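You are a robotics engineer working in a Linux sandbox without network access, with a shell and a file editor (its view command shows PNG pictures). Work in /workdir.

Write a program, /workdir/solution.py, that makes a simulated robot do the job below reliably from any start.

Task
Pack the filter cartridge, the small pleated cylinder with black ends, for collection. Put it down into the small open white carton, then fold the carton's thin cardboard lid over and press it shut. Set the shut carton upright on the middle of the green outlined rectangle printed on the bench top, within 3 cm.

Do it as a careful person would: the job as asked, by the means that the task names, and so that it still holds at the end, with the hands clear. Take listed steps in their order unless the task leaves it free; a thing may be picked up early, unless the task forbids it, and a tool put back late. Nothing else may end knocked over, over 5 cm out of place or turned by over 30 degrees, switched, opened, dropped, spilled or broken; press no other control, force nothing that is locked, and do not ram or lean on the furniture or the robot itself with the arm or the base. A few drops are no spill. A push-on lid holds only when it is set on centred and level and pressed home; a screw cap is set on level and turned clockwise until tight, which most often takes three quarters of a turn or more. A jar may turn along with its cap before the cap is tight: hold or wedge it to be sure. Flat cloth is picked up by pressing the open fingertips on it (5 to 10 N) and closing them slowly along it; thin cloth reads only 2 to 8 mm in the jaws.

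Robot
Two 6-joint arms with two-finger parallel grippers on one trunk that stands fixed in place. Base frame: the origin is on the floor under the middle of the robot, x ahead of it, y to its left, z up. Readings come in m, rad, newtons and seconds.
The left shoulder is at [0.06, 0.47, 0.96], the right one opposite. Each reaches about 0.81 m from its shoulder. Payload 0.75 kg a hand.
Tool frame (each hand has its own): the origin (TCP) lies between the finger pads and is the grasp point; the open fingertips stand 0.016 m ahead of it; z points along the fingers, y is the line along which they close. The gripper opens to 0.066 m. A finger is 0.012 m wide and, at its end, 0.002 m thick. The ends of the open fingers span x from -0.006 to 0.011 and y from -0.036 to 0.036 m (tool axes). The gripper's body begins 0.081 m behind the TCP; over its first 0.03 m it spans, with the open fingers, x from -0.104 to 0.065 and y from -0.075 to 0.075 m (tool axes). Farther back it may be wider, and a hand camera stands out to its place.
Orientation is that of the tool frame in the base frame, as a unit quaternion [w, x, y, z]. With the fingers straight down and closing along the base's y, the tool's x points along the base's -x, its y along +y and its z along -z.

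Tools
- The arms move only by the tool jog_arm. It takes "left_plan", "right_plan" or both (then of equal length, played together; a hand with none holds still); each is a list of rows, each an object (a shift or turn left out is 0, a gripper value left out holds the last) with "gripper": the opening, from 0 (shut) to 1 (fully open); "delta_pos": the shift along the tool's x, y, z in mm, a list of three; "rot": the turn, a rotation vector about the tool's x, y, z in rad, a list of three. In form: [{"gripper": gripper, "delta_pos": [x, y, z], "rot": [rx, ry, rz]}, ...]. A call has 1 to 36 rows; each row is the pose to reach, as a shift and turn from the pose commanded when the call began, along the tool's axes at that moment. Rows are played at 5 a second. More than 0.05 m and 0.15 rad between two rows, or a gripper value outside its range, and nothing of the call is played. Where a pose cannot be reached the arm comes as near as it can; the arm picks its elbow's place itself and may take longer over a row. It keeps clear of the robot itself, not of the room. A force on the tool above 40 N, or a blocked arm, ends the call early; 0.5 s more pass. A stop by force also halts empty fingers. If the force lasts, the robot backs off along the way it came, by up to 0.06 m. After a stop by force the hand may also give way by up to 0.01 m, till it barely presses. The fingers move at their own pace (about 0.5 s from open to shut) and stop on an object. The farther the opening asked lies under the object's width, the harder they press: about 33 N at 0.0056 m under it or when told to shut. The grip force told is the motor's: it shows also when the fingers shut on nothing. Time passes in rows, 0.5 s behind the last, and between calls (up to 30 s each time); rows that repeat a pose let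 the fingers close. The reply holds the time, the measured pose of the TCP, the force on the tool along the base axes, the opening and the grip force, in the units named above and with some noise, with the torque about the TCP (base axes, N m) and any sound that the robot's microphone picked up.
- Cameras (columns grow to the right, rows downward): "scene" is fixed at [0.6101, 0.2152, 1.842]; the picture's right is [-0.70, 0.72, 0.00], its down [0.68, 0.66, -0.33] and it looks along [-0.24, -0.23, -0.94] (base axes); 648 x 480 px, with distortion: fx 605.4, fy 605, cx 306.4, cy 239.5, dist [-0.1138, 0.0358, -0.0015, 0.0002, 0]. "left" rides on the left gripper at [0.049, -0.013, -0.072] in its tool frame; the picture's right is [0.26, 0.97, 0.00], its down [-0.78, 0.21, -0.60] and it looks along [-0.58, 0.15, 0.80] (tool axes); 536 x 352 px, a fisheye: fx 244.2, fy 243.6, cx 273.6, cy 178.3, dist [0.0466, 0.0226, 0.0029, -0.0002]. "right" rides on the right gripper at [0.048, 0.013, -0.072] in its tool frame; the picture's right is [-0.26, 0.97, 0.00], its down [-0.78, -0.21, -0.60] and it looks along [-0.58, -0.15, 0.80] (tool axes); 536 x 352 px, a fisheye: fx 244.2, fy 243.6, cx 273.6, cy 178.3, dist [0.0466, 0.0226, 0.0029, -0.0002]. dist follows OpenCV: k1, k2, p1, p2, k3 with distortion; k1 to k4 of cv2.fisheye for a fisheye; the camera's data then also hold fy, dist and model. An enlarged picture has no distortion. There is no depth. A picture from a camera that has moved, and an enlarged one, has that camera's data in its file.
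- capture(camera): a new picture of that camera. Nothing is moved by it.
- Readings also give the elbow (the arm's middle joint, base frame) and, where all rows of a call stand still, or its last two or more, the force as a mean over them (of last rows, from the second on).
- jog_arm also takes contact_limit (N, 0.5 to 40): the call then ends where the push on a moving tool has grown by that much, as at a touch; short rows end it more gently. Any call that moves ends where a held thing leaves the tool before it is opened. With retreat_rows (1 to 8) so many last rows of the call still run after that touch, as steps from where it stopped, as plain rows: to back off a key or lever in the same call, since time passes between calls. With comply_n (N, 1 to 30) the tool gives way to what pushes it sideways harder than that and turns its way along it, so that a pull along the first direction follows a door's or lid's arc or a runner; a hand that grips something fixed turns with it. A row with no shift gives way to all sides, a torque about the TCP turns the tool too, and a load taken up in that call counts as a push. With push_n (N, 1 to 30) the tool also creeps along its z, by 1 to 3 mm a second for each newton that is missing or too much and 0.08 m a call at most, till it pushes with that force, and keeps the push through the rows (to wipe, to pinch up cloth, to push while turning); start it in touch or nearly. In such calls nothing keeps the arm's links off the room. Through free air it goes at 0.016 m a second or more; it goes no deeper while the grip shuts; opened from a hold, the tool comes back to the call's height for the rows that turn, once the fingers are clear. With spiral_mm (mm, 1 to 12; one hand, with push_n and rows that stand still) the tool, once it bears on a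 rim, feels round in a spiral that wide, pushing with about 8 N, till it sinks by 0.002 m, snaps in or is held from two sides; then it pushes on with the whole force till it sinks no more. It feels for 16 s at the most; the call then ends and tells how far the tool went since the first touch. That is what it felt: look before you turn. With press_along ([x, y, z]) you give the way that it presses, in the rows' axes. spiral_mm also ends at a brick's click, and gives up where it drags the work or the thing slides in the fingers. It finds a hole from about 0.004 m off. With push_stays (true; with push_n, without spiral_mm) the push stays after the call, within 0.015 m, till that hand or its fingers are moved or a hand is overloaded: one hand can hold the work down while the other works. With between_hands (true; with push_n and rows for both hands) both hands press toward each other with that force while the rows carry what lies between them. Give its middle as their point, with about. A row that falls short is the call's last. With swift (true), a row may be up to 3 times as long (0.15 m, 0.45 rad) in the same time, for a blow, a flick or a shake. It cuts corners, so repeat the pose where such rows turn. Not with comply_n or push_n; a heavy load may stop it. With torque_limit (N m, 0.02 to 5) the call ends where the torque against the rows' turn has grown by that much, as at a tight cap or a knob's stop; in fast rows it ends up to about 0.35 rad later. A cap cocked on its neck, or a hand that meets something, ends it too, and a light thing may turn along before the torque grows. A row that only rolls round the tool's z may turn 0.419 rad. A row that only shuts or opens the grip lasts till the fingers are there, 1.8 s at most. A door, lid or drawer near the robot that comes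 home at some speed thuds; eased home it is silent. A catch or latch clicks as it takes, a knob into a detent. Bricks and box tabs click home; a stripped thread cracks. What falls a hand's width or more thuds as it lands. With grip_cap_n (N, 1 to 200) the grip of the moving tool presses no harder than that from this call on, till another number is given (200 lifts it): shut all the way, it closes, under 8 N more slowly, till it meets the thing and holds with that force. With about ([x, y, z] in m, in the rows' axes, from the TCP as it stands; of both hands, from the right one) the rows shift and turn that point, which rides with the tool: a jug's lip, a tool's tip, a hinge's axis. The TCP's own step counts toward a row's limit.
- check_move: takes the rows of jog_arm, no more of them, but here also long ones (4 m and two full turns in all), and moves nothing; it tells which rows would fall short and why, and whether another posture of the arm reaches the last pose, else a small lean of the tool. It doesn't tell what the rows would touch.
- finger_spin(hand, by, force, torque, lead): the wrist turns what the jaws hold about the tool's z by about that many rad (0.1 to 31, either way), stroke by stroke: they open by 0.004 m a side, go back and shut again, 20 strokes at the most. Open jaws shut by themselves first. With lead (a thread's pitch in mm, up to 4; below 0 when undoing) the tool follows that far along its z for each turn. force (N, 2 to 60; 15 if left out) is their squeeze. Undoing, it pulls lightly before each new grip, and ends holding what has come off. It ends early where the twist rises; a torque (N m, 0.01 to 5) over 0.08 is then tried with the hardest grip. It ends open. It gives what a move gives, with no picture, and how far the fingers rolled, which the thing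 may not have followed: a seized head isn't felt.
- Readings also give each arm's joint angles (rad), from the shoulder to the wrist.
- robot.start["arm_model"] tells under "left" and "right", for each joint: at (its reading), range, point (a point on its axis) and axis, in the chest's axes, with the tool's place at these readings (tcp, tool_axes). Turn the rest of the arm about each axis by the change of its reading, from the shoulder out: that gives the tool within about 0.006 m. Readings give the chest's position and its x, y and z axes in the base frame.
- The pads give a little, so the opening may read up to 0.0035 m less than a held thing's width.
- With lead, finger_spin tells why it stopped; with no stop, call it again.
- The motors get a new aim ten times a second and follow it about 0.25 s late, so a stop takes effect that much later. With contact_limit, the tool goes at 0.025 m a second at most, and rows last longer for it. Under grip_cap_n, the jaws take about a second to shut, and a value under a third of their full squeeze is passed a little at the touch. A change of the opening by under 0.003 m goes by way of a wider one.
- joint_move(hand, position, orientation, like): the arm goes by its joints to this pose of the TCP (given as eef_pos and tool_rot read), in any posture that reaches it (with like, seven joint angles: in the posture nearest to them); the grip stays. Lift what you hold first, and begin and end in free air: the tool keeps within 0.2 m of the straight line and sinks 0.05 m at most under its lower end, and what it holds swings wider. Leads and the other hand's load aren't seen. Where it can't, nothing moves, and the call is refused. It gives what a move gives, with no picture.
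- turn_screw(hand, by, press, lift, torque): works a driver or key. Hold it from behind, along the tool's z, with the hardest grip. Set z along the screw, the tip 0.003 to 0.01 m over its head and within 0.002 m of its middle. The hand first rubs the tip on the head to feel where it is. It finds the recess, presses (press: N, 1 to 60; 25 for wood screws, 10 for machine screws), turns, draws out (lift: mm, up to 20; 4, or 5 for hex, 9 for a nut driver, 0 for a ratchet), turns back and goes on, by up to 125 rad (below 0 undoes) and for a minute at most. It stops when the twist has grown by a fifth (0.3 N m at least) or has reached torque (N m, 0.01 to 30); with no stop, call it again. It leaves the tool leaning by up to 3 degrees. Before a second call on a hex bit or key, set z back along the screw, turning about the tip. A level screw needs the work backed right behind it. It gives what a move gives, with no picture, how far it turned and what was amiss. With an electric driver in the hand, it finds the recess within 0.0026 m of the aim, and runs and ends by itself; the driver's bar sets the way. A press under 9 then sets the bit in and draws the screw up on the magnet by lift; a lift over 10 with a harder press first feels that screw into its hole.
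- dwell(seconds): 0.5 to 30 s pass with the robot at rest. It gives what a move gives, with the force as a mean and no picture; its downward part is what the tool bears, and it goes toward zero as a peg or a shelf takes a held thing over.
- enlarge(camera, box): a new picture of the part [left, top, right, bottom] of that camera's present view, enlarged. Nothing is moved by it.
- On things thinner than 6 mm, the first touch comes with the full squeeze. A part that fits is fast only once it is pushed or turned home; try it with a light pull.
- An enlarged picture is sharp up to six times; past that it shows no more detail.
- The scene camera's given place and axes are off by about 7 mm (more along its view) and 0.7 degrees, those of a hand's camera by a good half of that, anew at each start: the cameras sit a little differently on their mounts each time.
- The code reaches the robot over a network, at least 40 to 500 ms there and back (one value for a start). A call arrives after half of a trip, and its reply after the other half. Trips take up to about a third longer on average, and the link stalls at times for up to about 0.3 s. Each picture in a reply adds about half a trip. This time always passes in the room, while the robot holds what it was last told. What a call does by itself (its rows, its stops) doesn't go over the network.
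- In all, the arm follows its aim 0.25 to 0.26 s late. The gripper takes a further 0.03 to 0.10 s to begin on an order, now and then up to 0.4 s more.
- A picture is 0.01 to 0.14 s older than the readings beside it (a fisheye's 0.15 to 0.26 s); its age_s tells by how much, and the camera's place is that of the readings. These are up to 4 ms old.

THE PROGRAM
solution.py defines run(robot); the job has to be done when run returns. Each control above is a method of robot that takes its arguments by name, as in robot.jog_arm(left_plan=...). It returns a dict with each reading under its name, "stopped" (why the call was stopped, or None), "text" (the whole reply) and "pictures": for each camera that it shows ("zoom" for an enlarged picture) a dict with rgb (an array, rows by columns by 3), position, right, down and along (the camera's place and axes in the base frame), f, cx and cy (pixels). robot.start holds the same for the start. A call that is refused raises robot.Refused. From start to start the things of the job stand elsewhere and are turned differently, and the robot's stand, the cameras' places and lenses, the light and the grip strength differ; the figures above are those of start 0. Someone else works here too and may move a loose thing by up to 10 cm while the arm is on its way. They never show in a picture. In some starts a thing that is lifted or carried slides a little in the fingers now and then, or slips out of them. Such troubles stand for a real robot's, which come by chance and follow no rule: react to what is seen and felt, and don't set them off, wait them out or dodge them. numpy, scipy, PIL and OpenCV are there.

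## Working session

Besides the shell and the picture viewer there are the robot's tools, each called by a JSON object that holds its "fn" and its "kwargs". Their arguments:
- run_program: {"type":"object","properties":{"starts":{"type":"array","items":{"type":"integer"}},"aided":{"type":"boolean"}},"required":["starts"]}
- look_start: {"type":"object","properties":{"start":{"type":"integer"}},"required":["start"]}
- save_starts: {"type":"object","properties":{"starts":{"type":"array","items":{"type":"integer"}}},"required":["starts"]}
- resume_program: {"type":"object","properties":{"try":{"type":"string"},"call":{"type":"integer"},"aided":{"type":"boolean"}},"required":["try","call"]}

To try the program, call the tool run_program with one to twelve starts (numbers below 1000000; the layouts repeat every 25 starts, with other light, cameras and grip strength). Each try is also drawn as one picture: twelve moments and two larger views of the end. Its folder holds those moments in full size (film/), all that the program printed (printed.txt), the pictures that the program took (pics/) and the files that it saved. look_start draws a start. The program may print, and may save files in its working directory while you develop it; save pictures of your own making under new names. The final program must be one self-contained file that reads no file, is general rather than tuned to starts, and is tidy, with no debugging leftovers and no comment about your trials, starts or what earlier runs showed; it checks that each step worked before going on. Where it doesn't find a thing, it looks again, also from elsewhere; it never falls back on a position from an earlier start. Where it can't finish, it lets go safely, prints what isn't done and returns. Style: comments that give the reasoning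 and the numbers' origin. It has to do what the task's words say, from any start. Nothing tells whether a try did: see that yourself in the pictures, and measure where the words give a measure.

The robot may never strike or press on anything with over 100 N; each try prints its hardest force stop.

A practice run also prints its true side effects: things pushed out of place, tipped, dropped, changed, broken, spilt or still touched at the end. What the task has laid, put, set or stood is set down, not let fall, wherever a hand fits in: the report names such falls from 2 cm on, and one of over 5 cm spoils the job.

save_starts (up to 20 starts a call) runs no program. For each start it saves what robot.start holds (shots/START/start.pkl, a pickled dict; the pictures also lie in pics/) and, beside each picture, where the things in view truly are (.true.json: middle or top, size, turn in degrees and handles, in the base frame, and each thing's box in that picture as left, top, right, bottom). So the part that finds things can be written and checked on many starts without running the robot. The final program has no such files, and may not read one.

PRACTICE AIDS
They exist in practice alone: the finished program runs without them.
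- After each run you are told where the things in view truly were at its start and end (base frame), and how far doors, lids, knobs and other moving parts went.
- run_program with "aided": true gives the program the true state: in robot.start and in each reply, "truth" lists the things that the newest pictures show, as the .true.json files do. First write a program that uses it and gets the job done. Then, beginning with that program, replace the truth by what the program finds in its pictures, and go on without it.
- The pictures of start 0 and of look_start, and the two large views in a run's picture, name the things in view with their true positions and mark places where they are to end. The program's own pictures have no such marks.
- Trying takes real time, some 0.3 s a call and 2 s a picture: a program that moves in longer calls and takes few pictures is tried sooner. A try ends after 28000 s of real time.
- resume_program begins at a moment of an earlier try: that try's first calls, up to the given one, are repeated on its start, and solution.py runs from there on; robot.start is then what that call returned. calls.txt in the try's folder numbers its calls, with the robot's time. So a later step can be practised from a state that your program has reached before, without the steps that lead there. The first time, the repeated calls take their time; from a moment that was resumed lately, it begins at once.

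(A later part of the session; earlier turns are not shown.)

{"fn": "run_program", "kwargs": {"starts": [200,201,202,203,204,205,206,207,208,209,210,211]}}

```text
start 200: the program ran to its end; ended at 279 s after 175 calls; force stops 0; side effects: none; picture: runs/030_start200/film.png
truly, at the start (base frame, m): filter cartridge middle [0.499, 0.205, 0.955], turned 3.0 degrees; small white carton top [0.51, 0.08, 0.934], turned -58.0 degrees; small white carton lid middle [0.553, 0.106, 1.016], turned to 130.0 degrees (shut 0.0, open 150.0); small white carton middle [0.51, 0.08, 0.96], turned -58.0 degrees; green pick-up mark top [0.515, -0.115, 0.93], turned -90.0 degrees
truly, at the end (base frame, m): small white carton lid middle [0.518, -0.117, 0.992], turned to -0.0 degrees (shut 0.0, open 150.0); small white carton middle [0.516, -0.116, 0.96], turned 76.0 degrees
truly, parts that move: small white carton lid turns from 0 (shut) to 150 (open) degrees: 130 at the start, -0 to 130.5 on the way, -0 at the end; top right drawer slides from 0 (shut) to 380 (open) mm: 0 at the start, 0 to 0 on the way, 0 at the end; second right drawer slides from 0 (shut) to 380 (open) mm: 0 at the start, 0 to 0 on the way, 0 at the end
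Moving the carton with the left hand.
Putting the cartridge in with the left hand.
Looking again: the left hand does not find the cartridge where it was.
Moving the carton with the left hand.
Moving the cartridge with the left hand.
Putting the cartridge in with the left hand.
Folding the lid over.
Setting the carton on the rectangle.
Done: the shut carton stands 3 mm from the rectangle's middle.

start 201: the program ran to its end; ended at 181 s after 115 calls; force stops 0; side effects: none; picture: runs/030_start201/film.png
truly, at the start (base frame, m): filter cartridge middle [0.394, 0.149, 0.955], turned 145.0 degrees; small white carton top [0.299, 0.048, 0.934], turned -74.0 degrees; small white carton lid middle [0.347, 0.062, 1.016], turned to 130.0 degrees (shut 0.0, open 150.0); small white carton middle [0.299, 0.048, 0.96], turned -74.0 degrees; green pick-up mark top [0.365, -0.165, 0.93], turned -90.0 degrees; ash grey dummy cheese middle [0.516, 0.265, 0.947], turned -90.0 degrees; round dummy cheese middle [0.556, 0.135, 0.954], turned -90.0 degrees; pass tray middle [0.546, 0.09, 0.955], turned -90.0 degrees; flat orange dummy cheese middle [0.646, 0.25, 0.944], turned -90.0 degrees; top right drawer middle [0.429, 0.005, 0.798], slid to 0.0 (shut 0.0, open 0.38); undersized dummy cheese middle [0.546, -0.11, 0.947], turned -90.0 degrees
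truly, at the end (base frame, m): small white carton top [0.368, -0.166, 0.934], turned 75.0 degrees; small white carton lid middle [0.37, -0.167, 0.992], turned to -0.0 degrees (shut 0.0, open 150.0); small white carton middle [0.368, -0.166, 0.96], turned 75.0 degrees; green pick-up mark top [0.365, -0.165, 0.93], turned -90.0 degrees; round dummy cheese middle [0.531, 0.54, 0.963], turned -90.0 degrees; wire rack middle [0.581, 0.47, 0.936], turned -89.0 degrees; ash grey dummy cheese middle [0.516, 0.265, 0.947], turned -90.0 degrees; round dummy cheese middle [0.631, 0.535, 0.962], turned -60.0 degrees
truly, parts that move: small white carton lid turns from 0 (shut) to 150 (open) degrees: 130 at the start, -0 to 130.1 on the way, -0 at the end; top right drawer slides from 0 (shut) to 380 (open) mm: 0 at the start, 0 to 0 on the way, 0 at the end; second right drawer slides from 0 (shut) to 380 (open) mm: 0 at the start, 0 to 0 on the way, 0 at the end
Moving the carton with the left hand.
Putting the cartridge in with the left hand.
Folding the lid over.
Setting the carton on the rectangle.
Done: the shut carton stands 5 mm from the rectangle's middle.

start 202: the program ran to its end; ended at 179 s after 120 calls; force stops 0; side effects: none; picture: runs/030_start202/film.png
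truly, at the start (base frame, m): filter cartridge middle [0.384, 0.24, 0.955], turned -179.0 degrees; small white carton top [0.429, -0.004, 0.934], turned -57.0 degrees; small white carton lid middle [0.471, 0.023, 1.016], turned to 130.0 degrees (shut 0.0, open 150.0); small white carton middle [0.429, -0.004, 0.96], turned -57.0 degrees; green pick-up mark top [0.465, -0.165, 0.93], turned -90.0 degrees
truly, at the end (base frame, m): small white carton top [0.468, -0.166, 0.934], turned -13.0 degrees; small white carton lid middle [0.467, -0.167, 0.992], turned to -0.0 degrees (shut 0.0, open 150.0); small white carton middle [0.468, -0.166, 0.96], turned -13.0 degrees; round dummy cheese middle [0.685, 0.492, 0.963], turned -90.0 degrees
truly, parts that move: small white carton lid turns from 0 (shut) to 150 (open) degrees: 130 at the start, -0 to 130.6 on the way, -0 at the end; top right drawer slides from 0 (shut) to 380 (open) mm: 0 at the start, 0 to 0 on the way, 0 at the end; second right drawer slides from 0 (shut) to 380 (open) mm: 0 at the start, 0 to 0 on the way, 0 at the end
Moving the carton with the left hand.
Putting the cartridge in with the left hand.
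Folding the lid over.
Setting the carton on the rectangle.
Done: the shut carton stands 4 mm from the rectangle's middle.

start 203: the program ran to its end; ended at 185 s after 131 calls; force stops 0; side effects: none; picture: runs/030_start203/film.png
truly, at the start (base frame, m): filter cartridge middle [0.552, 0.32, 0.955], turned -120.0 degrees; small white carton top [0.517, 0.084, 0.934], turned 60.0 degrees; small white carton lid middle [0.473, 0.109, 1.016], turned to 130.0 degrees (shut 0.0, open 150.0); small white carton middle [0.517, 0.084, 0.96], turned 60.0 degrees; green pick-up mark top [0.415, -0.015, 0.93], turned -90.0 degrees; top right drawer middle [0.479, 0.155, 0.798], slid to 0.0 (shut 0.0, open 0.38); pass tray middle [0.685, 0.24, 0.955], turned -90.0 degrees
truly, at the end (base frame, m): small white carton top [0.417, -0.014, 0.934], turned 89.0 degrees; small white carton lid middle [0.419, -0.014, 0.992], turned to -0.0 degrees (shut 0.0, open 150.0); small white carton middle [0.417, -0.014, 0.96], turned 89.0 degrees; green pick-up mark top [0.415, -0.015, 0.93], turned -90.0 degrees; ash grey dummy cheese middle [0.655, 0.415, 0.947], turned -90.0 degrees
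truly, parts that move: small white carton lid turns from 0 (shut) to 150 (open) degrees: 130 at the start, -0 to 130.4 on the way, -0 at the end; top right drawer slides from 0 (shut) to 380 (open) mm: 0 at the start, 0 to 0 on the way, 0 at the end; second right drawer slides from 0 (shut) to 380 (open) mm: 0 at the start, 0 to 0 on the way, 0 at the end; gauge power key slides from 0 (shut) to 2 (open) mm: -0 at the start, -0 to -0 on the way, -0 at the end; main switch turns from 0 (shut) to 90 (open) degrees: 90 at the start, 90 to 90 on the way, 90 at the end
Moving the carton with the right hand.
Putting the cartridge in with the left hand.
Folding the lid over.
Setting the carton on the rectangle.
Done: the shut carton stands 3 mm from the rectangle's middle.

start 204: the program ran to its end; ended at 263 s after 162 calls; force stops 0; side effects: none; picture: runs/030_start204/film.png
truly, at the start (base frame, m): filter cartridge middle [0.402, 0.164, 0.955], turned -164.0 degrees; small white carton top [0.307, 0.028, 0.934], turned -96.0 degrees; small white carton lid middle [0.357, 0.023, 1.016], turned to 130.0 degrees (shut 0.0, open 150.0); small white carton middle [0.307, 0.028, 0.96], turned -96.0 degrees; green pick-up mark top [0.365, -0.215, 0.93], turned -90.0 degrees; ash grey dummy cheese middle [0.523, 0.215, 0.947], turned -90.0 degrees; round dummy cheese middle [0.563, 0.085, 0.954], turned -90.0 degrees; pass tray middle [0.553, 0.04, 0.955], turned -90.0 degrees; undersized dummy cheese middle [0.553, -0.16, 0.947], turned -90.0 degrees; reject tray middle [0.553, -0.2, 0.955], turned -90.0 degrees; top right drawer middle [0.429, -0.045, 0.798], slid to 0.0 (shut 0.0, open 0.38); flat orange dummy cheese middle [0.653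, 0.2, 0.944], turned -90.0 degrees
truly, at the end (base frame, m): small white carton top [0.372, -0.218, 0.934], turned 57.0 degrees; small white carton lid middle [0.373, -0.219, 0.992], turned to -0.0 degrees (shut 0.0, open 150.0); small white carton middle [0.372, -0.218, 0.96], turned 57.0 degrees; green pick-up mark top [0.365, -0.215, 0.93], turned -90.0 degrees; round dummy cheese middle [0.538, 0.49, 0.963], turned -90.0 degrees; tall white dummy cheese middle [0.513, 0.64, 0.959], turned -90.0 degrees; wire rack middle [0.588, 0.42, 0.936], turned -89.0 degrees; round dummy cheese middle [0.638, 0.485, 0.962], turned -60.0 degrees; ash grey dummy cheese middle [0.523, 0.215, 0.947], turned -90.0 degrees; reject tray middle [0.553, -0.2, 0.955], turned -90.0 degrees
truly, parts that move: small white carton lid turns from 0 (shut) to 150 (open) degrees: 130 at the start, -0 to 130.5 on the way, -0 at the end; top right drawer slides from 0 (shut) to 380 (open) mm: 0 at the start, 0 to 0 on the way, 0 at the end; second right drawer slides from 0 (shut) to 380 (open) mm: 0 at the start, 0 to 0 on the way, 0 at the end
Moving the carton with the left hand.
Looking again: the left hand does not find the carton where it was.
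Moving the carton with the right hand.
Moving the carton with the left hand.
Putting the cartridge in with the left hand.
Folding the lid over.
Setting the carton on the rectangle.
Done: the shut carton stands 8 mm from the rectangle's middle.

start 205: the program ran to its end; ended at 233 s after 118 calls; force stops 0; side effects: none; picture: runs/030_start205/film.png
truly, at the start (base frame, m): filter cartridge middle [0.352, 0.31, 0.955], turned -146.0 degrees; small white carton top [0.339, 0.14, 0.934], turned -30.0 degrees; small white carton lid middle [0.364, 0.183, 1.016], turned to 130.0 degrees (shut 0.0, open 150.0); small white carton middle [0.339, 0.14, 0.96], turned -30.0 degrees; green pick-up mark top [0.415, -0.115, 0.93], turned -90.0 degrees; ash grey dummy cheese middle [0.568, 0.315, 0.947], turned -90.0 degrees; round dummy cheese middle [0.608, 0.185, 0.954], turned -90.0 degrees; pass tray middle [0.598, 0.14, 0.955], turned -90.0 degrees; flat orange dummy cheese middle [0.698, 0.3, 0.944], turned -90.0 degrees; round dummy cheese middle [0.583, 0.59, 0.963], turned -90.0 degrees; wire rack middle [0.633, 0.52, 0.936], turned -89.0 degrees
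truly, at the end (base frame, m): small white carton top [0.42, -0.112, 0.934], turned 71.0 degrees; small white carton lid middle [0.421, -0.112, 0.992], turned to -0.0 degrees (shut 0.0, open 150.0); small white carton middle [0.42, -0.112, 0.96], turned 71.0 degrees; green pick-up mark top [0.415, -0.115, 0.93], turned -90.0 degrees; round dummy cheese middle [0.583, 0.59, 0.963], turned -90.0 degrees; ash grey dummy cheese middle [0.568, 0.315, 0.947], turned -90.0 degrees; wire rack middle [0.633, 0.52, 0.936], turned -89.0 degrees; round dummy cheese middle [0.683, 0.585, 0.962], turned -60.0 degrees
truly, parts that move: small white carton lid turns from 0 (shut) to 150 (open) degrees: 130 at the start, -0 to 131.1 on the way, -0 at the end; top right drawer slides from 0 (shut) to 380 (open) mm: 0 at the start, 0 to 0 on the way, 0 at the end; second right drawer slides from 0 (shut) to 380 (open) mm: 0 at the start, 0 to 0 on the way, 0 at the end
Moving the carton with the left hand.
Putting the cartridge in with the left hand.
Folding the lid over.
Setting the carton on the rectangle.
Done: the shut carton stands 6 mm from the rectangle's middle.

start 206: the program ran to its end; ended at 205 s after 132 calls; force stops 0; side effects: none; picture: runs/030_start206/film.png
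truly, at the start (base frame, m): filter cartridge middle [0.406, 0.199, 0.955], turned -124.0 degrees; small white carton top [0.354, 0.11, 0.934], turned -167.0 degrees; small white carton lid middle [0.365, 0.061, 1.016], turned to 130.0 degrees (shut 0.0, open 150.0); small white carton middle [0.354, 0.11, 0.96], turned -167.0 degrees; green pick-up mark top [0.365, -0.165, 0.93], turned -90.0 degrees; ash grey dummy cheese middle [0.57, 0.232, 0.947], turned -90.0 degrees; round dummy cheese middle [0.61, 0.102, 0.954], turned -90.0 degrees; pass tray middle [0.6, 0.057, 0.955], turned -90.0 degrees; top right drawer middle [0.429, 0.005, 0.798], slid to 0.0 (shut 0.0, open 0.38)
truly, at the end (base frame, m): small white carton top [0.366, -0.168, 0.934], turned 73.0 degrees; small white carton lid middle [0.368, -0.169, 0.992], turned to -0.0 degrees (shut 0.0, open 150.0); small white carton middle [0.366, -0.168, 0.96], turned 73.0 degrees; green pick-up mark top [0.365, -0.165, 0.93], turned -90.0 degrees; round dummy cheese middle [0.585, 0.507, 0.963], turned -90.0 degrees; tall white dummy cheese middle [0.56, 0.657, 0.959], turned -90.0 degrees; wire rack middle [0.635, 0.437, 0.936], turned -89.0 degrees; ash grey dummy cheese middle [0.57, 0.232, 0.947], turned -90.0 degrees; round dummy cheese middle [0.685, 0.502, 0.962], turned -60.0 degrees
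truly, parts that move: small white carton lid turns from 0 (shut) to 150 (open) degrees: 130 at the start, 0 to 130.3 on the way, -0 at the end; top right drawer slides from 0 (shut) to 380 (open) mm: 0 at the start, 0 to 0 on the way, 0 at the end; second right drawer slides from 0 (shut) to 380 (open) mm: 0 at the start, 0 to 0 on the way, 0 at the end
Moving the carton with the left hand.
Looking again: the left hand does not find the carton where it was.
Moving the carton with the left hand.
Putting the cartridge in with the left hand.
Folding the lid over.
Setting the carton on the rectangle.
Done: the shut carton stands 5 mm from the rectangle's middle.

start 207: the program ran to its end; ended at 187 s after 117 calls; force stops 0; side effects: none; picture: runs/030_start207/film.png
truly, at the start (base frame, m): filter cartridge middle [0.363, 0.228, 0.955], turned -45.0 degrees; small white carton top [0.38, 0.12, 0.934], turned -24.0 degrees; small white carton lid middle [0.401, 0.166, 1.016], turned to 130.0 degrees (shut 0.0, open 150.0); small white carton middle [0.38, 0.12, 0.96], turned -24.0 degrees; green pick-up mark top [0.365, -0.165, 0.93], turned -90.0 degrees; ash grey dummy cheese middle [0.57, 0.302, 0.947], turned -90.0 degrees; round dummy cheese middle [0.61, 0.172, 0.954], turned -90.0 degrees; pass tray middle [0.6, 0.127, 0.955], turned -90.0 degrees; top right drawer middle [0.429, 0.005, 0.798], slid to 0.0 (shut 0.0, open 0.38)
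truly, at the end (base frame, m): small white carton top [0.363, -0.166, 0.934], turned 75.0 degrees; small white carton lid middle [0.365, -0.167, 0.992], turned to -0.0 degrees (shut 0.0, open 150.0); small white carton middle [0.363, -0.166, 0.96], turned 75.0 degrees; green pick-up mark top [0.365, -0.165, 0.93], turned -90.0 degrees; round dummy cheese middle [0.585, 0.577, 0.963], turned -90.0 degrees; ash grey dummy cheese middle [0.57, 0.302, 0.947], turned -90.0 degrees; wire rack middle [0.635, 0.507, 0.936], turned -89.0 degrees; tall white dummy cheese middle [0.56, 0.727, 0.959], turned -90.0 degrees; round dummy cheese middle [0.685, 0.572, 0.962], turned -60.0 degrees
truly, parts that move: small white carton lid turns from 0 (shut) to 150 (open) degrees: 130 at the start, -0 to 130.3 on the way, -0 at the end; top right drawer slides from 0 (shut) to 380 (open) mm: 0 at the start, 0 to 0 on the way, 0 at the end; second right drawer slides from 0 (shut) to 380 (open) mm: 0 at the start, 0 to 0 on the way, 0 at the end
Moving the carton with the left hand.
Putting the cartridge in with the left hand.
Folding the lid over.
Setting the carton on the rectangle.
Done: the shut carton stands 1 mm from the rectangle's middle.

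start 208: the program ran to its end; ended at 145 s after 96 calls; force stops 0; side effects: none; picture: runs/030_start208/film.png
truly, at the start (base frame, m): filter cartridge middle [0.27, 0.057, 0.955], turned 180.0 degrees; small white carton top [0.414, 0.127, 0.934], turned 89.0 degrees; small white carton lid middle [0.364, 0.128, 1.016], turned to 130.0 degrees (shut 0.0, open 150.0); small white carton middle [0.414, 0.127, 0.96], turned 89.0 degrees; green pick-up mark top [0.365, -0.165, 0.93], turned -90.0 degrees; ash grey dummy cheese middle [0.608, 0.265, 0.947], turned -90.0 degrees; round dummy cheese middle [0.648, 0.135, 0.954], turned -90.0 degrees; pass tray middle [0.638, 0.09, 0.955], turned -90.0 degrees; top right drawer middle [0.429, 0.005, 0.798], slid to 0.0 (shut 0.0, open 0.38)
truly, at the end (base frame, m): small white carton top [0.366, -0.166, 0.934], turned 74.0 degrees; small white carton lid middle [0.368, -0.166, 0.992], turned to -0.0 degrees (shut 0.0, open 150.0); small white carton middle [0.366, -0.166, 0.96], turned 74.0 degrees; green pick-up mark top [0.365, -0.165, 0.93], turned -90.0 degrees; round dummy cheese middle [0.623, 0.54, 0.963], turned -90.0 degrees; tall white dummy cheese middle [0.598, 0.69, 0.959], turned -90.0 degrees; ash grey dummy cheese middle [0.608, 0.265, 0.947], turned -90.0 degrees; wire rack middle [0.673, 0.47, 0.936], turned -89.0 degrees
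truly, parts that move: small white carton lid turns from 0 (shut) to 150 (open) degrees: 130 at the start, -0 to 130.1 on the way, -0 at the end; top right drawer slides from 0 (shut) to 380 (open) mm: 0 at the start, 0 to 0 on the way, 0 at the end; second right drawer slides from 0 (shut) to 380 (open) mm: 0 at the start, 0 to 0 on the way, 0 at the end
Putting the cartridge in with the left hand.
Folding the lid over.
Setting the carton on the rectangle.
Done: the shut carton stands 2 mm from the rectangle's middle.

start 209: the program ran to its end; ended at 239 s after 146 calls; force stops 0; side effects: none; picture: runs/030_start209/film.png
truly, at the start (base frame, m): filter cartridge middle [0.397, 0.177, 0.955], turned -129.0 degrees; small white carton top [0.366, -0.058, 0.934], turned -111.0 degrees; small white carton lid middle [0.413, -0.076, 1.016], turned to 130.0 degrees (shut 0.0, open 150.0); small white carton middle [0.366, -0.058, 0.96], turned -111.0 degrees; green pick-up mark top [0.415, -0.215, 0.93], turned -90.0 degrees; reject tray middle [0.593, -0.2, 0.955], turned -90.0 degrees; undersized dummy cheese middle [0.593, -0.16, 0.947], turned -90.0 degrees; ash grey dummy cheese middle [0.563, 0.215, 0.947], turned -90.0 degrees; round dummy cheese middle [0.603, 0.085, 0.954], turned -90.0 degrees; pass tray middle [0.593, 0.04, 0.955], turned -90.0 degrees; top right drawer middle [0.479, -0.045, 0.798], slid to 0.0 (shut 0.0, open 0.38)
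truly, at the end (base frame, m): small white carton lid middle [0.418, -0.215, 0.992], turned to -0.0 degrees (shut 0.0, open 150.0); small white carton middle [0.417, -0.215, 0.96], turned 60.0 degrees; round dummy cheese middle [0.578, 0.49, 0.963], turned -90.0 degrees; wire rack middle [0.628, 0.42, 0.936], turned -89.0 degrees; ash grey dummy cheese middle [0.563, 0.215, 0.947], turned -90.0 degrees; round dummy cheese middle [0.678, 0.485, 0.962], turned -60.0 degrees
truly, parts that move: small white carton lid turns from 0 (shut) to 150 (open) degrees: 130 at the start, -0 to 131 on the way, -0 at the end; top right drawer slides from 0 (shut) to 380 (open) mm: 0 at the start, 0 to 0 on the way, 0 at the end; second right drawer slides from 0 (shut) to 380 (open) mm: 0 at the start, 0 to 0 on the way, 0 at the end
Moving the carton with the left hand.
Moving the carton with the left hand.
Putting the cartridge in with the left hand.
Folding the lid over.
Setting the carton on the rectangle.
Done: the shut carton stands 1 mm from the rectangle's middle.

start 210: the program ran to its end; ended at 369 s after 210 calls; force stops 0; side effects: none; picture: runs/030_start210/film.png
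truly, at the start (base frame, m): filter cartridge middle [0.454, 0.163, 0.955], turned -58.0 degrees; small white carton top [0.449, -0.057, 0.934], turned 62.0 degrees; small white carton lid middle [0.404, -0.034, 1.016], turned to 130.0 degrees (shut 0.0, open 150.0); small white carton middle [0.449, -0.057, 0.96], turned 62.0 degrees; green pick-up mark top [0.515, -0.215, 0.93], turned -90.0 degrees
truly, at the end (base frame, m): small white carton lid middle [0.514, -0.221, 0.992], turned to -0.0 degrees (shut 0.0, open 150.0); small white carton middle [0.514, -0.219, 0.96], turned -2.0 degrees
truly, parts that move: small white carton lid turns from 0 (shut) to 150 (open) degrees: 130 at the start, -0 to 139.2 on the way, -0 at the end; top right drawer slides from 0 (shut) to 380 (open) mm: 0 at the start, 0 to 0 on the way, 0 at the end; second right drawer slides from 0 (shut) to 380 (open) mm: 0 at the start, 0 to 0 on the way, 0 at the end
Moving the carton with the right hand.
Looking again: the right hand does not find the carton where it was.
Moving the carton with the right hand.
Moving the carton with the left hand.
Putting the cartridge in with the left hand.
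Moving the carton with the left hand.
Folding the lid over.
Setting the carton on the rectangle.
Done: the shut carton stands 7 mm from the rectangle's middle.

start 211: the program ran to its end; ended at 195 s after 111 calls; force stops 0; side effects: none; picture: runs/030_start211/film.png
truly, at the start (base frame, m): filter cartridge middle [0.306, 0.243, 0.955], turned 83.0 degrees; small white carton lid middle [0.404, 0.154, 1.016], turned to 130.0 degrees (shut 0.0, open 150.0); small white carton middle [0.454, 0.153, 0.96], turned 89.0 degrees; green pick-up mark top [0.365, -0.165, 0.93], turned -90.0 degrees; ash grey dummy cheese middle [0.57, 0.288, 0.947], turned -90.0 degrees; round dummy cheese middle [0.61, 0.158, 0.954], turned -90.0 degrees; pass tray middle [0.6, 0.113, 0.955], turned -90.0 degrees
truly, at the end (base frame, m): small white carton top [0.369, -0.163, 0.934], turned 74.0 degrees; small white carton lid middle [0.371, -0.164, 0.992], turned to -0.0 degrees (shut 0.0, open 150.0); small white carton middle [0.369, -0.163, 0.96], turned 74.0 degrees; green pick-up mark top [0.365, -0.165, 0.93], turned -90.0 degrees; round dummy cheese middle [0.585, 0.563, 0.963], turned -90.0 degrees; ash grey dummy cheese middle [0.57, 0.288, 0.947], turned -90.0 degrees; wire rack middle [0.635, 0.493, 0.936], turned -89.0 degrees; tall white dummy cheese middle [0.56, 0.713, 0.959], turned -90.0 degrees; round dummy cheese middle [0.685, 0.558, 0.962], turned -60.0 degrees
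truly, parts that move: small white carton lid turns from 0 (shut) to 150 (open) degrees: 130 at the start, -0 to 130.1 on the way, -0 at the end; top right drawer slides from 0 (shut) to 380 (open) mm: 0 at the start, 0 to 0 on the way, 0 at the end; gauge power key slides from 0 (shut) to 2 (open) mm: -0 at the start, -0 to -0 on the way, -0 at the end; second right drawer slides from 0 (shut) to 380 (open) mm: 0 at the start, 0 to 0 on the way, 0 at the end
Moving the carton with the left hand.
Putting the cartridge in with the left hand.
Folding the lid over.
Setting the carton on the rectangle.
Done: the shut carton stands 2 mm from the rectangle's middle.
```

```bash
cd /workdir; sed -n 420,900p solution.py
```

```text
    corners = [(x, y, z), (-x, y, z), (-x, -y, z), (x, -y, z)]
    return [(corners[i - 1], corners[i]) for i in range(4)]


def hidden_by(boxes, points, eye):
    """Which points lie behind one of the boxes, seen from the eye."""
    hidden = np.zeros(len(points), bool)
    for frame, half in boxes:
        back = inverse(frame)
        start = apply(back, points)
        way = apply(back, eye) - start + 1e-12
        half = half - 0.0002
        t0, t1 = (-half - start) / way, (half - start) / way
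        hidden |= np.maximum(np.minimum(t0, t1).max(1), 0) < np.minimum(np.maximum(t0, t1).min(1), 1)
    return hidden


@lru_cache(maxsize=None)
def carton_outline(lid):
    """The carton's edges as a function of the eye's place in its frame; lid None: body only."""
    lines = rectangle(BOX_X, BOX_Y, BOX_H) + rectangle(BOX_X - WALL, BOX_Y - WALL, BOX_H)
    lines += rectangle(BOX_X, BOX_Y, 0)
    lines += [(corner, (*corner[:2], BOX_H)) for corner, _ in rectangle(BOX_X, BOX_Y, 0)]
    if lid is not None:
        card = [(-BOX_X, 0, 0), (-BOX_X, -LID_LEN, 0), (BOX_X, -LID_LEN, 0), (BOX_X, 0, 0)]
        tab = [(-0.04, -TAB_AT, -0.001), (-0.033, -TAB_AT, -TAB_DEEP),
               (0.033, -TAB_AT, -TAB_DEEP), (0.04, -TAB_AT, -0.001)]
        for chain in (np.add(card + card[:1], 0.001 * UP), np.add(card, -0.001 * UP), tab):
            chain = apply(lid_frame(lid), chain)
            lines += list(zip(chain[:-1], chain[1:]))
    points, tangents = along_lines(lines, 0.003)
    boxes = carton_boxes(lid)

    def outline(eye):
        seen = ~hidden_by(boxes, points, eye)
        return points[seen], tangents[seen]
    return outline


def cartridge_outline(eye):
    """The rims of both black caps and of the spigot that face the eye."""
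    outward = ring(1, 0, 40)
    around = np.cross(UP, outward)
    points, tangents = [], []
    for radius, z, faces in ((CART_R, CART_HALF, 1), (CART_R, CART_HALF - CAP, 0),
                             (CART_R, CAP - CART_HALF, 0), (CART_R, -CART_HALF, -1),
                             (SPIGOT_R, CART_HALF + SPIGOT_H, 1)):
        rim = radius * outward + z * UP
        seen = (np.sum((eye - rim) * outward, axis=1) > 0) | (faces * (eye[2] - z) > 0)
        if radius < CART_R:
            seen &= (np.arange(len(rim)) % 2 == 0) & (eye[2] > -0.3 * np.hypot(*eye[:2]))
        points.append(rim[seen])
        tangents.append(around[seen])
    spread = np.arccos(min(1.0, CART_R / np.hypot(*eye[:2])))
    if spread > 0.3:                              # the two flanks, where they show
        sides = [rot_z(bearing(eye) + s * spread)[:, 0] for s in (-1, 1)]
        flanks = [along_lines([(CART_R * s - CART_HALF * UP, CART_R * s + CART_HALF * UP) for s in sides], 0.005)]
        if eye[2] > -0.1 * np.hypot(*eye[:2]):
            flanks.append(along_lines([(SPIGOT_R * s + CART_HALF * UP, SPIGOT_R * s + (CART_HALF + SPIGOT_H) * UP)
                                       for s in sides], 0.002))
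        points += [flank[0] for flank in flanks]
        tangents += [flank[1] for flank in flanks]
    return np.vstack(points), np.vstack(tangents)


def mark_border(inset):
    return rectangle(*(np.array(MARK_SIZE) / 2 - inset), 0)


def mark_outline(eye):
    return along_lines(mark_border(0) + mark_border(MARK_LINE), 0.006)


def fingers_outline(eye):
    """The wide-open fingers as their camera sees them: three edges of the tip, three of the window."""
    lines = np.array([[(-0.0004, 0.0328, TIP), (-0.0147, 0.0367, -0.024)],
                      [(-0.0004, 0.0328, TIP), (0.009, 0.0328, TIP)],
                      [(0.009, 0.0359, TIP), (0.013, 0.0443, -0.004)],
                      [(0.0029, 0.0349, -0.0018), (-0.0159, 0.0398, -0.0557)],
                      [(0.0029, 0.0349, -0.0018), (0.0119, 0.0387, -0.0443)],
                      [(-0.0159, 0.0398, -0.0557), (0.0196, 0.0405, -0.0555)]])
    return along_lines([*lines, *(lines * [1, -1, 1])], 0.002)


def place_outline(picture, outline, T):
    """An outline's points in the base frame, their pixels, normals and weights."""
    points, tangents = outline(apply(inverse(T), picture.eye))
    points, tangents = apply(T, points), tangents @ T[:3, :3].T
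    pixels = picture.project(points)
    along = unit(picture.project(points + 1e-4 * tangents) - pixels)
    # An edge seen end-on is short in the picture and counts for less.
    weights = np.linalg.norm(np.cross(unit(points - picture.eye), tangents), axis=1)
    return points, pixels, along[:, ::-1] * [1, -1], weights


def response(picture, edges, pixels, normals):
    """How strongly an edge with these (n) normals shows at these (n, m) pixels."""
    found = picture.sample(edges, pixels)
    x, y = normals[:, :1], normals[:, 1:]
    return found[..., 0] * (x * x - y * y) + found[..., 1] * 2 * x * y


def match(picture, outline, T):
    """The share of the outline that lies on edges, 0 to 1."""
    _, pixels, normals, weights = place_outline(picture, outline, T)
    if not len(pixels):
        return 0.0
    taps = pixels[:, None] + normals[:, None] * np.array([-0.8, 0, 0.8])[:, None]
    found = response(picture, picture.edges, taps, normals).max(1)
    shown = weights * picture.shows(pixels)
    # Too little in view is no match: at least half of the outline is counted.
    return float(found @ shown / max(shown.sum(), 0.5 * weights.sum(), 1e-6))


def refine(picture, outline, T, shift_sd, turn_sd, expected=None):
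    """Pull an outline onto the edges within 0.003 m, ever more narrowly.

    shift_sd and turn_sd tell how far it may stray from the expected pose, along the base axes."""
    start = T if expected is None else expected
    prior = 1 / np.concatenate([np.broadcast_to(shift_sd, 3), np.broadcast_to(turn_sd, 3)]) ** 2
    taps = np.linspace(-2.5, 2.5, 21)
    for width in np.geomspace(max(1.5, 0.003 / picture.pixel_size(T[:3, 3])), 1.0, 9):
        points, pixels, normals, weights = place_outline(picture, outline, T)
        if len(points) < 6:
            break
        across = pixels[:, None] + normals[:, None] * (width * taps)[:, None]
        pull = np.maximum(response(picture, picture.edges, across, normals), 0) ** 2 * np.exp(-taps ** 2 / 2)
        offset = width * (pull @ taps) / (pull.sum(1) + 1e-6)
        weights = weights * np.sqrt(pull.max(1)) * picture.shows(pixels) / (4 * width ** 2)
        slope = np.stack([np.sum((picture.project(points + 1e-5 * axis) - pixels) * normals, 1)
                          for axis in np.eye(3)], 1) / 1e-5
        jacobian = np.c_[slope, np.cross(points - T[:3, 3], slope)]
        strayed = np.r_[T[:3, 3] - start[:3, 3], vector_of(T[:3, :3] @ start[:3, :3].T)]
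        step = np.linalg.solve(jacobian.T * weights @ jacobian + np.diag(prior),
                               1.3 * jacobian.T @ (weights * offset) - prior * strayed)
        T = pose(rot_of(step[3:]) @ T[:3, :3], T[:3, 3] + step[:3])
    return T


def search(picture, outline, T, span, turns, count=8, step=0.003):
    """The best few distinct poses on a grid of shifts (+-span) and turns around T."""
    axes = [np.arange(-int(s / step), int(s / step) + 1) * step for s in span]
    shifts = np.stack(np.meshgrid(*axes), -1).reshape(-1, 3)
    edges = cv2.GaussianBlur(picture.edges, (0, 0), max(0.7, 0.45 * step / picture.pixel_size(T[:3, 3])))
    scores, turned = [], [pose(rot_of(turn) @ T[:3, :3], T[:3, 3]) for turn in turns]
    for U in turned:
        points, _, normals, weights = place_outline(picture, outline, U)
        every = slice(0, None, 1 + len(points) // 130)
        pixels = picture.project(points[every, None] + shifts)
        scores.append(weights[every] @ response(picture, edges, pixels, normals[every])
                      / (weights[every].sum() + 1e-6))
    scores, found = np.array(scores), []
    for _ in range(count):
        turn, shift = np.unravel_index(scores.argmax(), scores.shape)
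        found.append(shifted(turned[turn], shifts[shift]))
        scores[:, np.linalg.norm(shifts - shifts[shift], axis=1) < 1.6 * step] = -1
    return found


def best_fit(picture, outline, guesses, shift_sd, turn_sd, expected=None):
    """Refine each guess; the best as (match, pose).  Far from an expected pose it has to match better."""
    def merit(fit):
        strayed = 0 if expected is None else (fit[1] - expected)[:3, 3] / shift_sd
        return fit[0] - 0.012 * np.sum(np.square(strayed))
    fits = [refine(picture, outline, T, shift_sd, turn_sd, expected) for T in guesses]
    return max(((match(picture, outline, T), T) for T in fits), key=merit)


# -------------------------------------------------------------- finding things
# How far a fit may stray in the scene camera: a thing stands level on the bench.
ON_BENCH = ((0.01, 0.01, 0.003), (0.005, 0.005, 0.1))
CELL = 0.0025                                   # of the views from straight above


def turns_about_z(degrees):
    return [angle * UP for angle in rad(degrees)]


def share(flags):
    return float(np.mean(flags)) if len(flags) else 0.0


class Carton:
    name, least_match, turns = "carton", 0.42, (-5, 0, 5)
    body = np.array([(-BOX_X, -BOX_Y, 0), (BOX_X, BOX_Y, BOX_H)])

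    def __init__(self, T, lid):
        self.pose, self.lid, self.outline = T, lid, carton_outline(lid)
        parts = [apply(T @ frame, box_points(-half, half, 0.008)) for frame, half in carton_boxes(lid)]
        self.points = np.vstack(parts[1:])
        self.convex_parts = [np.vstack(parts[:5]), *parts[5:]]

    def distance(self, points):
        """From the body to points in its own frame."""
        return box_distance(points, *self.body)

    def contains(self, point):
        return self.distance(apply(inverse(self.pose), point)) < 0.005


class Cartridge:
    name, least_match, turns = "cartridge", 0.4, (0,)
    body = np.array([(-CART_R, -CART_R, -CART_HALF), (CART_R, CART_R, CART_HALF + SPIGOT_H)])

    def __init__(self, T):
        self.pose, self.outline, self.standing = T, cartridge_outline, lean(T) < 0.7
        rims = [ring(CART_R, z) for z in np.linspace(-CART_HALF, CART_HALF, 5)]
        self.points = apply(T, np.vstack(rims + [ring(SPIGOT_R, CART_HALF + SPIGOT_H, 6)]))
        self.convex_parts = [self.points]

    def distance(self, points):
        return np.maximum(box_distance(points, *self.body), np.linalg.norm(points[..., :2], axis=-1) - CART_R)


class Mark:
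    name, least_match, turns = "rectangle", 0.35, (-5, 0, 5)

    def __init__(self, T):
        self.pose, self.outline, self.points = T, mark_outline, mark_corners(T)


def mouth_points(T):
    """A lattice over the opening of a carton, just within its rim."""
    return apply(T, box_points((-0.041, -0.026, BOX_H), (0.041, 0.026, BOX_H), 0.004))


def looks_like_carton(picture, T):
    """0 to 1: colourless, and mostly not black, though the inside is in deep shade."""
    points = mouth_points(T)
    pale = (picture.read(picture.tint, points) < 0.22) & (picture.read(picture.level, points) > 0.2)
    return min(1.0, share(pale) / 0.6)


def carton_proof(picture, carton):
    """0 to 1.  Corners of the bench, the print and the trays match two sides well, so the other two count."""
    def side(number, eye):
        points, tangents = carton.outline(eye)
        chosen = np.round(np.arctan2(points[:, 1] / BOX_Y, points[:, 0] / BOX_X) / (np.pi / 2)) % 4 == number
        return points[chosen], tangents[chosen]
    scores = sorted(match(picture, partial(side, number), carton.pose) for number in range(4))
    return np.mean(scores[:2]) * looks_like_carton(picture, carton.pose)


def looks_like_cartridge(picture, T):
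    """0 to 1: black caps, much lighter pleats between them, and bench on most sides."""
    def darkest(points):
        """Levels at these points or, as a cap is thin, up to 0.002 m off along the axis."""
        pixels = picture.project(apply(T, points + np.outer([-0.002, 0, 0.002], UP)[:, None]))
        colourless = picture.shows(pixels) & (picture.sample(picture.tint, pixels) < 0.3)
        return np.where(colourless, picture.sample(picture.level, pixels), 1).min(axis=0)

    def blackness(points):
        return share(np.clip((0.7 - darkest(points)) / 0.2, 0, 1))

    eye = apply(inverse(T), picture.eye)
    slant, near = abs(unit(eye)[2]), np.sign(eye[2]) * UP
    facing = ring(CART_R, 0, 32)
    facing = facing[unit(facing) @ unit(eye * [1, 1, 0]) > 0.6]
    band = (CART_HALF - CAP / 2) * near
    score = blackness(ring(0.7 * CART_R, 0) + CART_HALF * near if slant > 0.35 else facing + band)
    if slant < 0.65:                              # else the flank is too foreshortened to judge
        contrast = share(picture.read(picture.level, apply(T, facing))) / (share(darkest(facing - band)) + 0.02)
        score *= min(1.0, blackness(facing - band) / 0.5) * np.clip((contrast - 1.1) / 0.3, 0, 1)
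    around = T[:3, 3] + ring(0.042, 0)
    bench = share((picture.read(picture.level, around) > 0.55) & (picture.read(picture.tint, around) < 0.22))
    return score * np.clip((bench - 0.2) / 0.3, 0, 1)


def sweep(picture, outline, looks_right, T, turns):
    """Likely poses for a thing, posed like T, all over the bench; the best first."""
    tile, fits = 0.04, []
    for x in np.arange(WORK_X[0] + tile, WORK_X[1], 2 * tile):
        for y in np.arange(WORK_Y[0] + tile, WORK_Y[1], 2 * tile):
            middle = pose(T[:3, :3], [x, y, T[2, 3]])
            if not picture.shows(picture.project(middle[:3, 3] + ring(tile, 0, 4))).any():
                continue
            for guess in search(picture, outline, middle, (tile, tile, 0), turns, count=2, step=0.004):
                if looks_right(picture, guess) > 0.2:
                    score, fit = best_fit(picture, outline, [guess], *ON_BENCH)
                    fits.append((score * looks_right(picture, fit), fit))
    distinct = []
    for _, fit in sorted(fits, key=lambda entry: -entry[0]):
        if all(gap(fit, other)[0] > 0.03 for other in distinct):
            distinct.append(fit)
    return distinct


def evidence(picture, outline, T):
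    """Like match, but summed, so that outlines of different lengths can be compared.
    A line laid at random scores about 0.2."""
    return (match(picture, outline, T) - 0.2) * place_outline(picture, outline, T)[3].sum()


def fit_lid(picture, poses, lids, likely, leeway):
    """Of these carton poses and lid angles the pair that explains most, as a Carton.

    Seen along its edge's arc the lid looks alike at many angles; then the likely one wins."""
    def explains(option):
        return evidence(picture, carton_outline(option[1]), option[0]) * (1.1 if option[1] == likely else 1)
    options = sorted(((T, lid) for T in poses for lid in lids), key=explains)[-4:]
    return Carton(*max(((refine(picture, carton_outline(lid), T, *leeway), lid) for T, lid in options), key=explains))


def fit_carton(view, guess, likely_lid):
    """The carton near a guess, either way round and with its lid at any angle: (proof, Carton).

    The open lid looks much like a shut carton, so the search reaches a lid's length."""
    for _ in range(2):
        picture = view.close_up(guess[:3, 3] + ring(0.11, BOX_H), 0.03)
        turns, poses = turns_about_z([-10, -5, 0, 5, 10]), []
        for outline in (carton_outline(None), carton_outline(likely_lid)):
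            for T in search(picture, outline, guess, (0.07, 0.07, 0), turns, count=4, step=0.002):
                T = refine(picture, outline, T, *ON_BENCH)
                poses += [T, T @ pose(rot_z(np.pi), 0)]
        seen = fit_lid(picture, poses, range(0, 151, 5), likely_lid, ON_BENCH)
        proof, found = carton_proof(picture, seen), carton_at(seen.pose[:2, 3], bearing(seen.pose[:3, 0]))
        if proof < 0.3 or gap(found, guess)[0] < 0.04:
            break
        guess = found                             # the lid may have been out of the enlargement
    return proof, Carton(found, seen.lid)


def fit_cartridge(picture, middle, span, floor, plausible):
    """The cartridge, standing or lying, near a point: (match, Cartridge).

    plausible(T), 0 to 1, weeds out the many fits that the pleats' own edges allow."""
    guesses = search(picture, cartridge_outline, standing_at(middle, floor), (span, span, 0), [0 * UP],
                     count=4, step=0.002)
    for turns in np.arange(0, 180, 7.5).reshape(8, 3):
        guesses += search(picture, cartridge_outline, lying_at(middle, 0, floor), (span, span, 0),
                          turns_about_z(turns), count=4, step=0.002)
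    fits = [refine(picture, cartridge_outline, T, *ON_BENCH) for T in guesses if plausible(T) > 0.1]
    if not fits:
        return 0.0, Cartridge(guesses[0])
    score, T = max(((match(picture, cartridge_outline, T) * plausible(T), T) for T in fits), key=lambda fit: fit[0])
    if lean(T) < 0.7:
        return score, Cartridge(standing_at(T[:2, 3], floor))
    # Only the spigot tells one end from the other.
    T = max((T, T @ pose(rot_x(np.pi), 0)), key=partial(evidence, picture, cartridge_outline))
    return match(picture, cartridge_outline, T) * plausible(T), Cartridge(lying_at(T[:2, 3], bearing(T[:3, 2]), floor))


def best_of(fits, sure, least, doubt):
    """The first fit that is sure, else the best one if it will do, else None.  doubt(pose) counts against it."""
    best = (least, None)
    for score, thing in fits:
        best = max(best, (score - doubt(thing.pose), thing), key=lambda entry: entry[0])
        if best[0] > sure:
            break
    return best[1]


def find_carton(view, expected, likely_lid, doubt):
    """The carton, or None.  In plain view nearly half of its outline lies on edges; by chance, a third at most."""
    def fits():
        if expected is not None:
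            yield fit_carton(view, expected, likely_lid)
        for lid, turns in ((likely_lid, 360), (None, 180)):
            guesses = sweep(view.whole, carton_outline(lid), looks_like_carton, carton_at((0, 0), 0),
                            turns_about_z(np.arange(0, turns, 9)))
            for guess in sorted(guesses[:12], key=lambda T: -carton_proof(view.whole, Carton(T, lid)))[:3]:
                yield fit_carton(view, guess, likely_lid)
    return best_of(fits(), 0.44, 0.36, doubt)


def find_inside(view, carton):
    """The cartridge in the open carton, by the edges that show through its mouth.

    It has to match better than the 0.4 that the corners of an empty carton can give."""
    def within_walls(T):
        return carton.distance(apply(inverse(carton.pose), Cartridge(T).points)).max() < 0.003
    picture = view.close_up(mouth_points(carton.pose), 0.01)
    picture.keep_only(mouth_points(carton.pose))
    score, cartridge = fit_cartridge(picture, carton.pose[:2, 3], 0.026, BENCH_Z + FLOOR, within_walls)
    return cartridge if score > 0.45 else None


def find_cartridge(view, carton, expected, doubt):
    """The cartridge on the bench, or None.  In plain view half of its outline lies on edges; by chance, a third."""
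    def fit(guess):
        picture = view.close_up(guess[:3, 3] + ring(0.03, 0), 0.03)
        reach = np.linalg.norm(guess[:3, 3] - picture.eye)
        picture.block(part for part in carton.convex_parts if np.linalg.norm(part.mean(axis=0) - picture.eye) < reach)
        return fit_cartridge(picture, guess[:2, 3], 0.016, BENCH_Z, partial(looks_like_cartridge, picture))

    def fits():
        if expected is not None:
            yield fit(expected)
        for T, turns in ((standing_at((0, 0)), [0]), (lying_at((0, 0), 0), np.arange(0, 180, 15))):
            for guess in sweep(view.whole, cartridge_outline, looks_like_cartridge, T, turns_about_z(turns))[:3]:
                if not carton.contains(guess[:3, 3]):
                    yield fit(guess)
    return best_of(fits(), 0.5, 0.42, doubt)


def find_mark(picture):
    """The green rectangle's pose, or None: thin green lines with bench on both sides."""
    red, green, blue = np.moveaxis(picture.rgb, 2, 0)
    greenness = cv2.GaussianBlur((2 * green - red - blue) / (red + green + blue + 30), (0, 0), 0.7)
    grid = bench_grid(CELL)
    pixels = picture.project(grid)
    lines = cv2.morphologyEx(picture.sample(greenness, pixels), cv2.MORPH_TOPHAT, np.ones((5, 5)))
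    lines = cv2.GaussianBlur(np.minimum(lines / 0.03, 1), (0, 0), 1.0)
    pale = (picture.sample(picture.tint, pixels) < 0.2) & (picture.sample(picture.level, pixels) > 0.5)
    pale = cv2.blur(pale.astype(np.float32), (55, 55))
    border = along_lines(mark_border(MARK_LINE / 2), CELL)[0]
    found = []
    for yaw in rad(np.arange(0, 180, 2)):
        rows, columns = np.round(border @ rot_z(yaw).T / CELL + 60).astype(int).T[:2]
        stencil = np.zeros((121, 121), np.float32)
        np.add.at(stencil, (rows, columns), 1 / len(border))
        scores = pale * cv2.filter2D(lines, -1, stencil, borderType=cv2.BORDER_CONSTANT)
        found.append((scores.max(), pose(rot_z(yaw), grid.reshape(-1, 3)[scores.argmax()])))
    guess = max(found, key=lambda entry: entry[0])[1]
    # Its height is left free: its size in the picture tells how far off the camera truly is.
    score, mark = best_fit(picture, mark_outline, [guess], 0.015, ON_BENCH[1])
    return mark if score > 0.4 else None


def mark_corners(mark):
    return apply(mark, [corner for corner, _ in mark_border(0)])


def from_edge(points, mark):
    """How far points lie within the bench.  The rectangle is printed 0.02 m from the
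    bench's near and right edges, so its own borders are taken as these."""
    return np.min(points[..., :2] - mark_corners(mark)[:, :2].min(axis=0), axis=-1)


class Bench:
    """A map of the bench top: how far each spot is from its edge and from other things."""

    def __init__(self, picture, mark, things):
        grid = bench_grid(CELL)
        pixels = picture.project(grid)
        level, tint = picture.sample(picture.level, pixels), picture.sample(picture.tint, pixels)
        # Bare bench is bench-coloured and smooth; the shadows on it are soft.
        rough = cv2.morphologyEx(cv2.GaussianBlur(level, (0, 0), 0.7), cv2.MORPH_GRADIENT, np.ones((3, 3)))
        taken = (level < 0.45) | (tint > 0.2) | (rough > 0.065)
        # The print is flat, and carton and cartridge are known in 3D: none goes on the map.
        known = np.zeros(picture.level.shape, np.float32)
        for corners in (mark_corners(mark), *(thing.points for thing in things)):
            cv2.fillConvexPoly(known, cv2.convexHull(picture.project(corners).astype(np.int32)), 1)
        known = cv2.dilate(picture.sample(known, pixels), np.ones((13, 13))) > 0
        self.to_edge = from_edge(grid, mark)
        taken = (np.where(known, tint > 0.5, taken) & (self.to_edge > 0)).astype(np.uint8)
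        taken = cv2.morphologyEx(taken, cv2.MORPH_CLOSE, np.ones((5, 5)))
        taken = cv2.morphologyEx(taken, cv2.MORPH_OPEN, np.ones((9, 9)))
        self.to_things = CELL * cv2.distanceTransform(1 - taken, cv2.DIST_L2, 5)

    @staticmethod
    def at(table, points):
        cells = np.round((points[..., :2] - [WORK_X[0], WORK_Y[0]]) / CELL).astype(int)
        rows, columns = np.moveaxis(np.clip(cells, 0, np.subtract(table.shape, 1)), -1, 0)
        return table[rows, columns]

    def spots(self, room):
        """Places for a thing that needs this much room around its middle."""
        grid = bench_grid(0.02).reshape(-1, 3)
        return grid[(self.at(self.to_edge, grid) > room - 0.02) & (self.at(self.to_things, grid) > room)]


# -------------------------------------------------------------------- the arms
class Arm:
    """One arm, steered in the frame of the scene camera's findings.

    The true tool pose is the one read, turned by twist about the TCP and moved by
    shift; both are renewed whenever the hand's camera sees a known thing."""

    # In free air a joint's reading comes to rest SAG below its command and FRICTION
    # short of it (rad).  The commands allow for both.
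    SAG = np.array([0, 20, 4, 0, 6, 0]) / 1000
    FRICTION = np.array([3.5, 17, 10, 5, 4, 5]) / 1000

    def __init__(self, robot, hand):
        self.robot, self.hand = robot, hand
        self.twist, self.shift = np.eye(3), np.zeros(3)
        self.lens, self.lens_match = np.eye(4), 0.0     # where the camera truly sits on the hand
        self.sag, self.way = self.SAG, np.zeros(6)      # way: each joint's last direction
        self.hold = None                                # set while the fingers are at a thing
        self.trail = []                                 # the way it has come with a load
```

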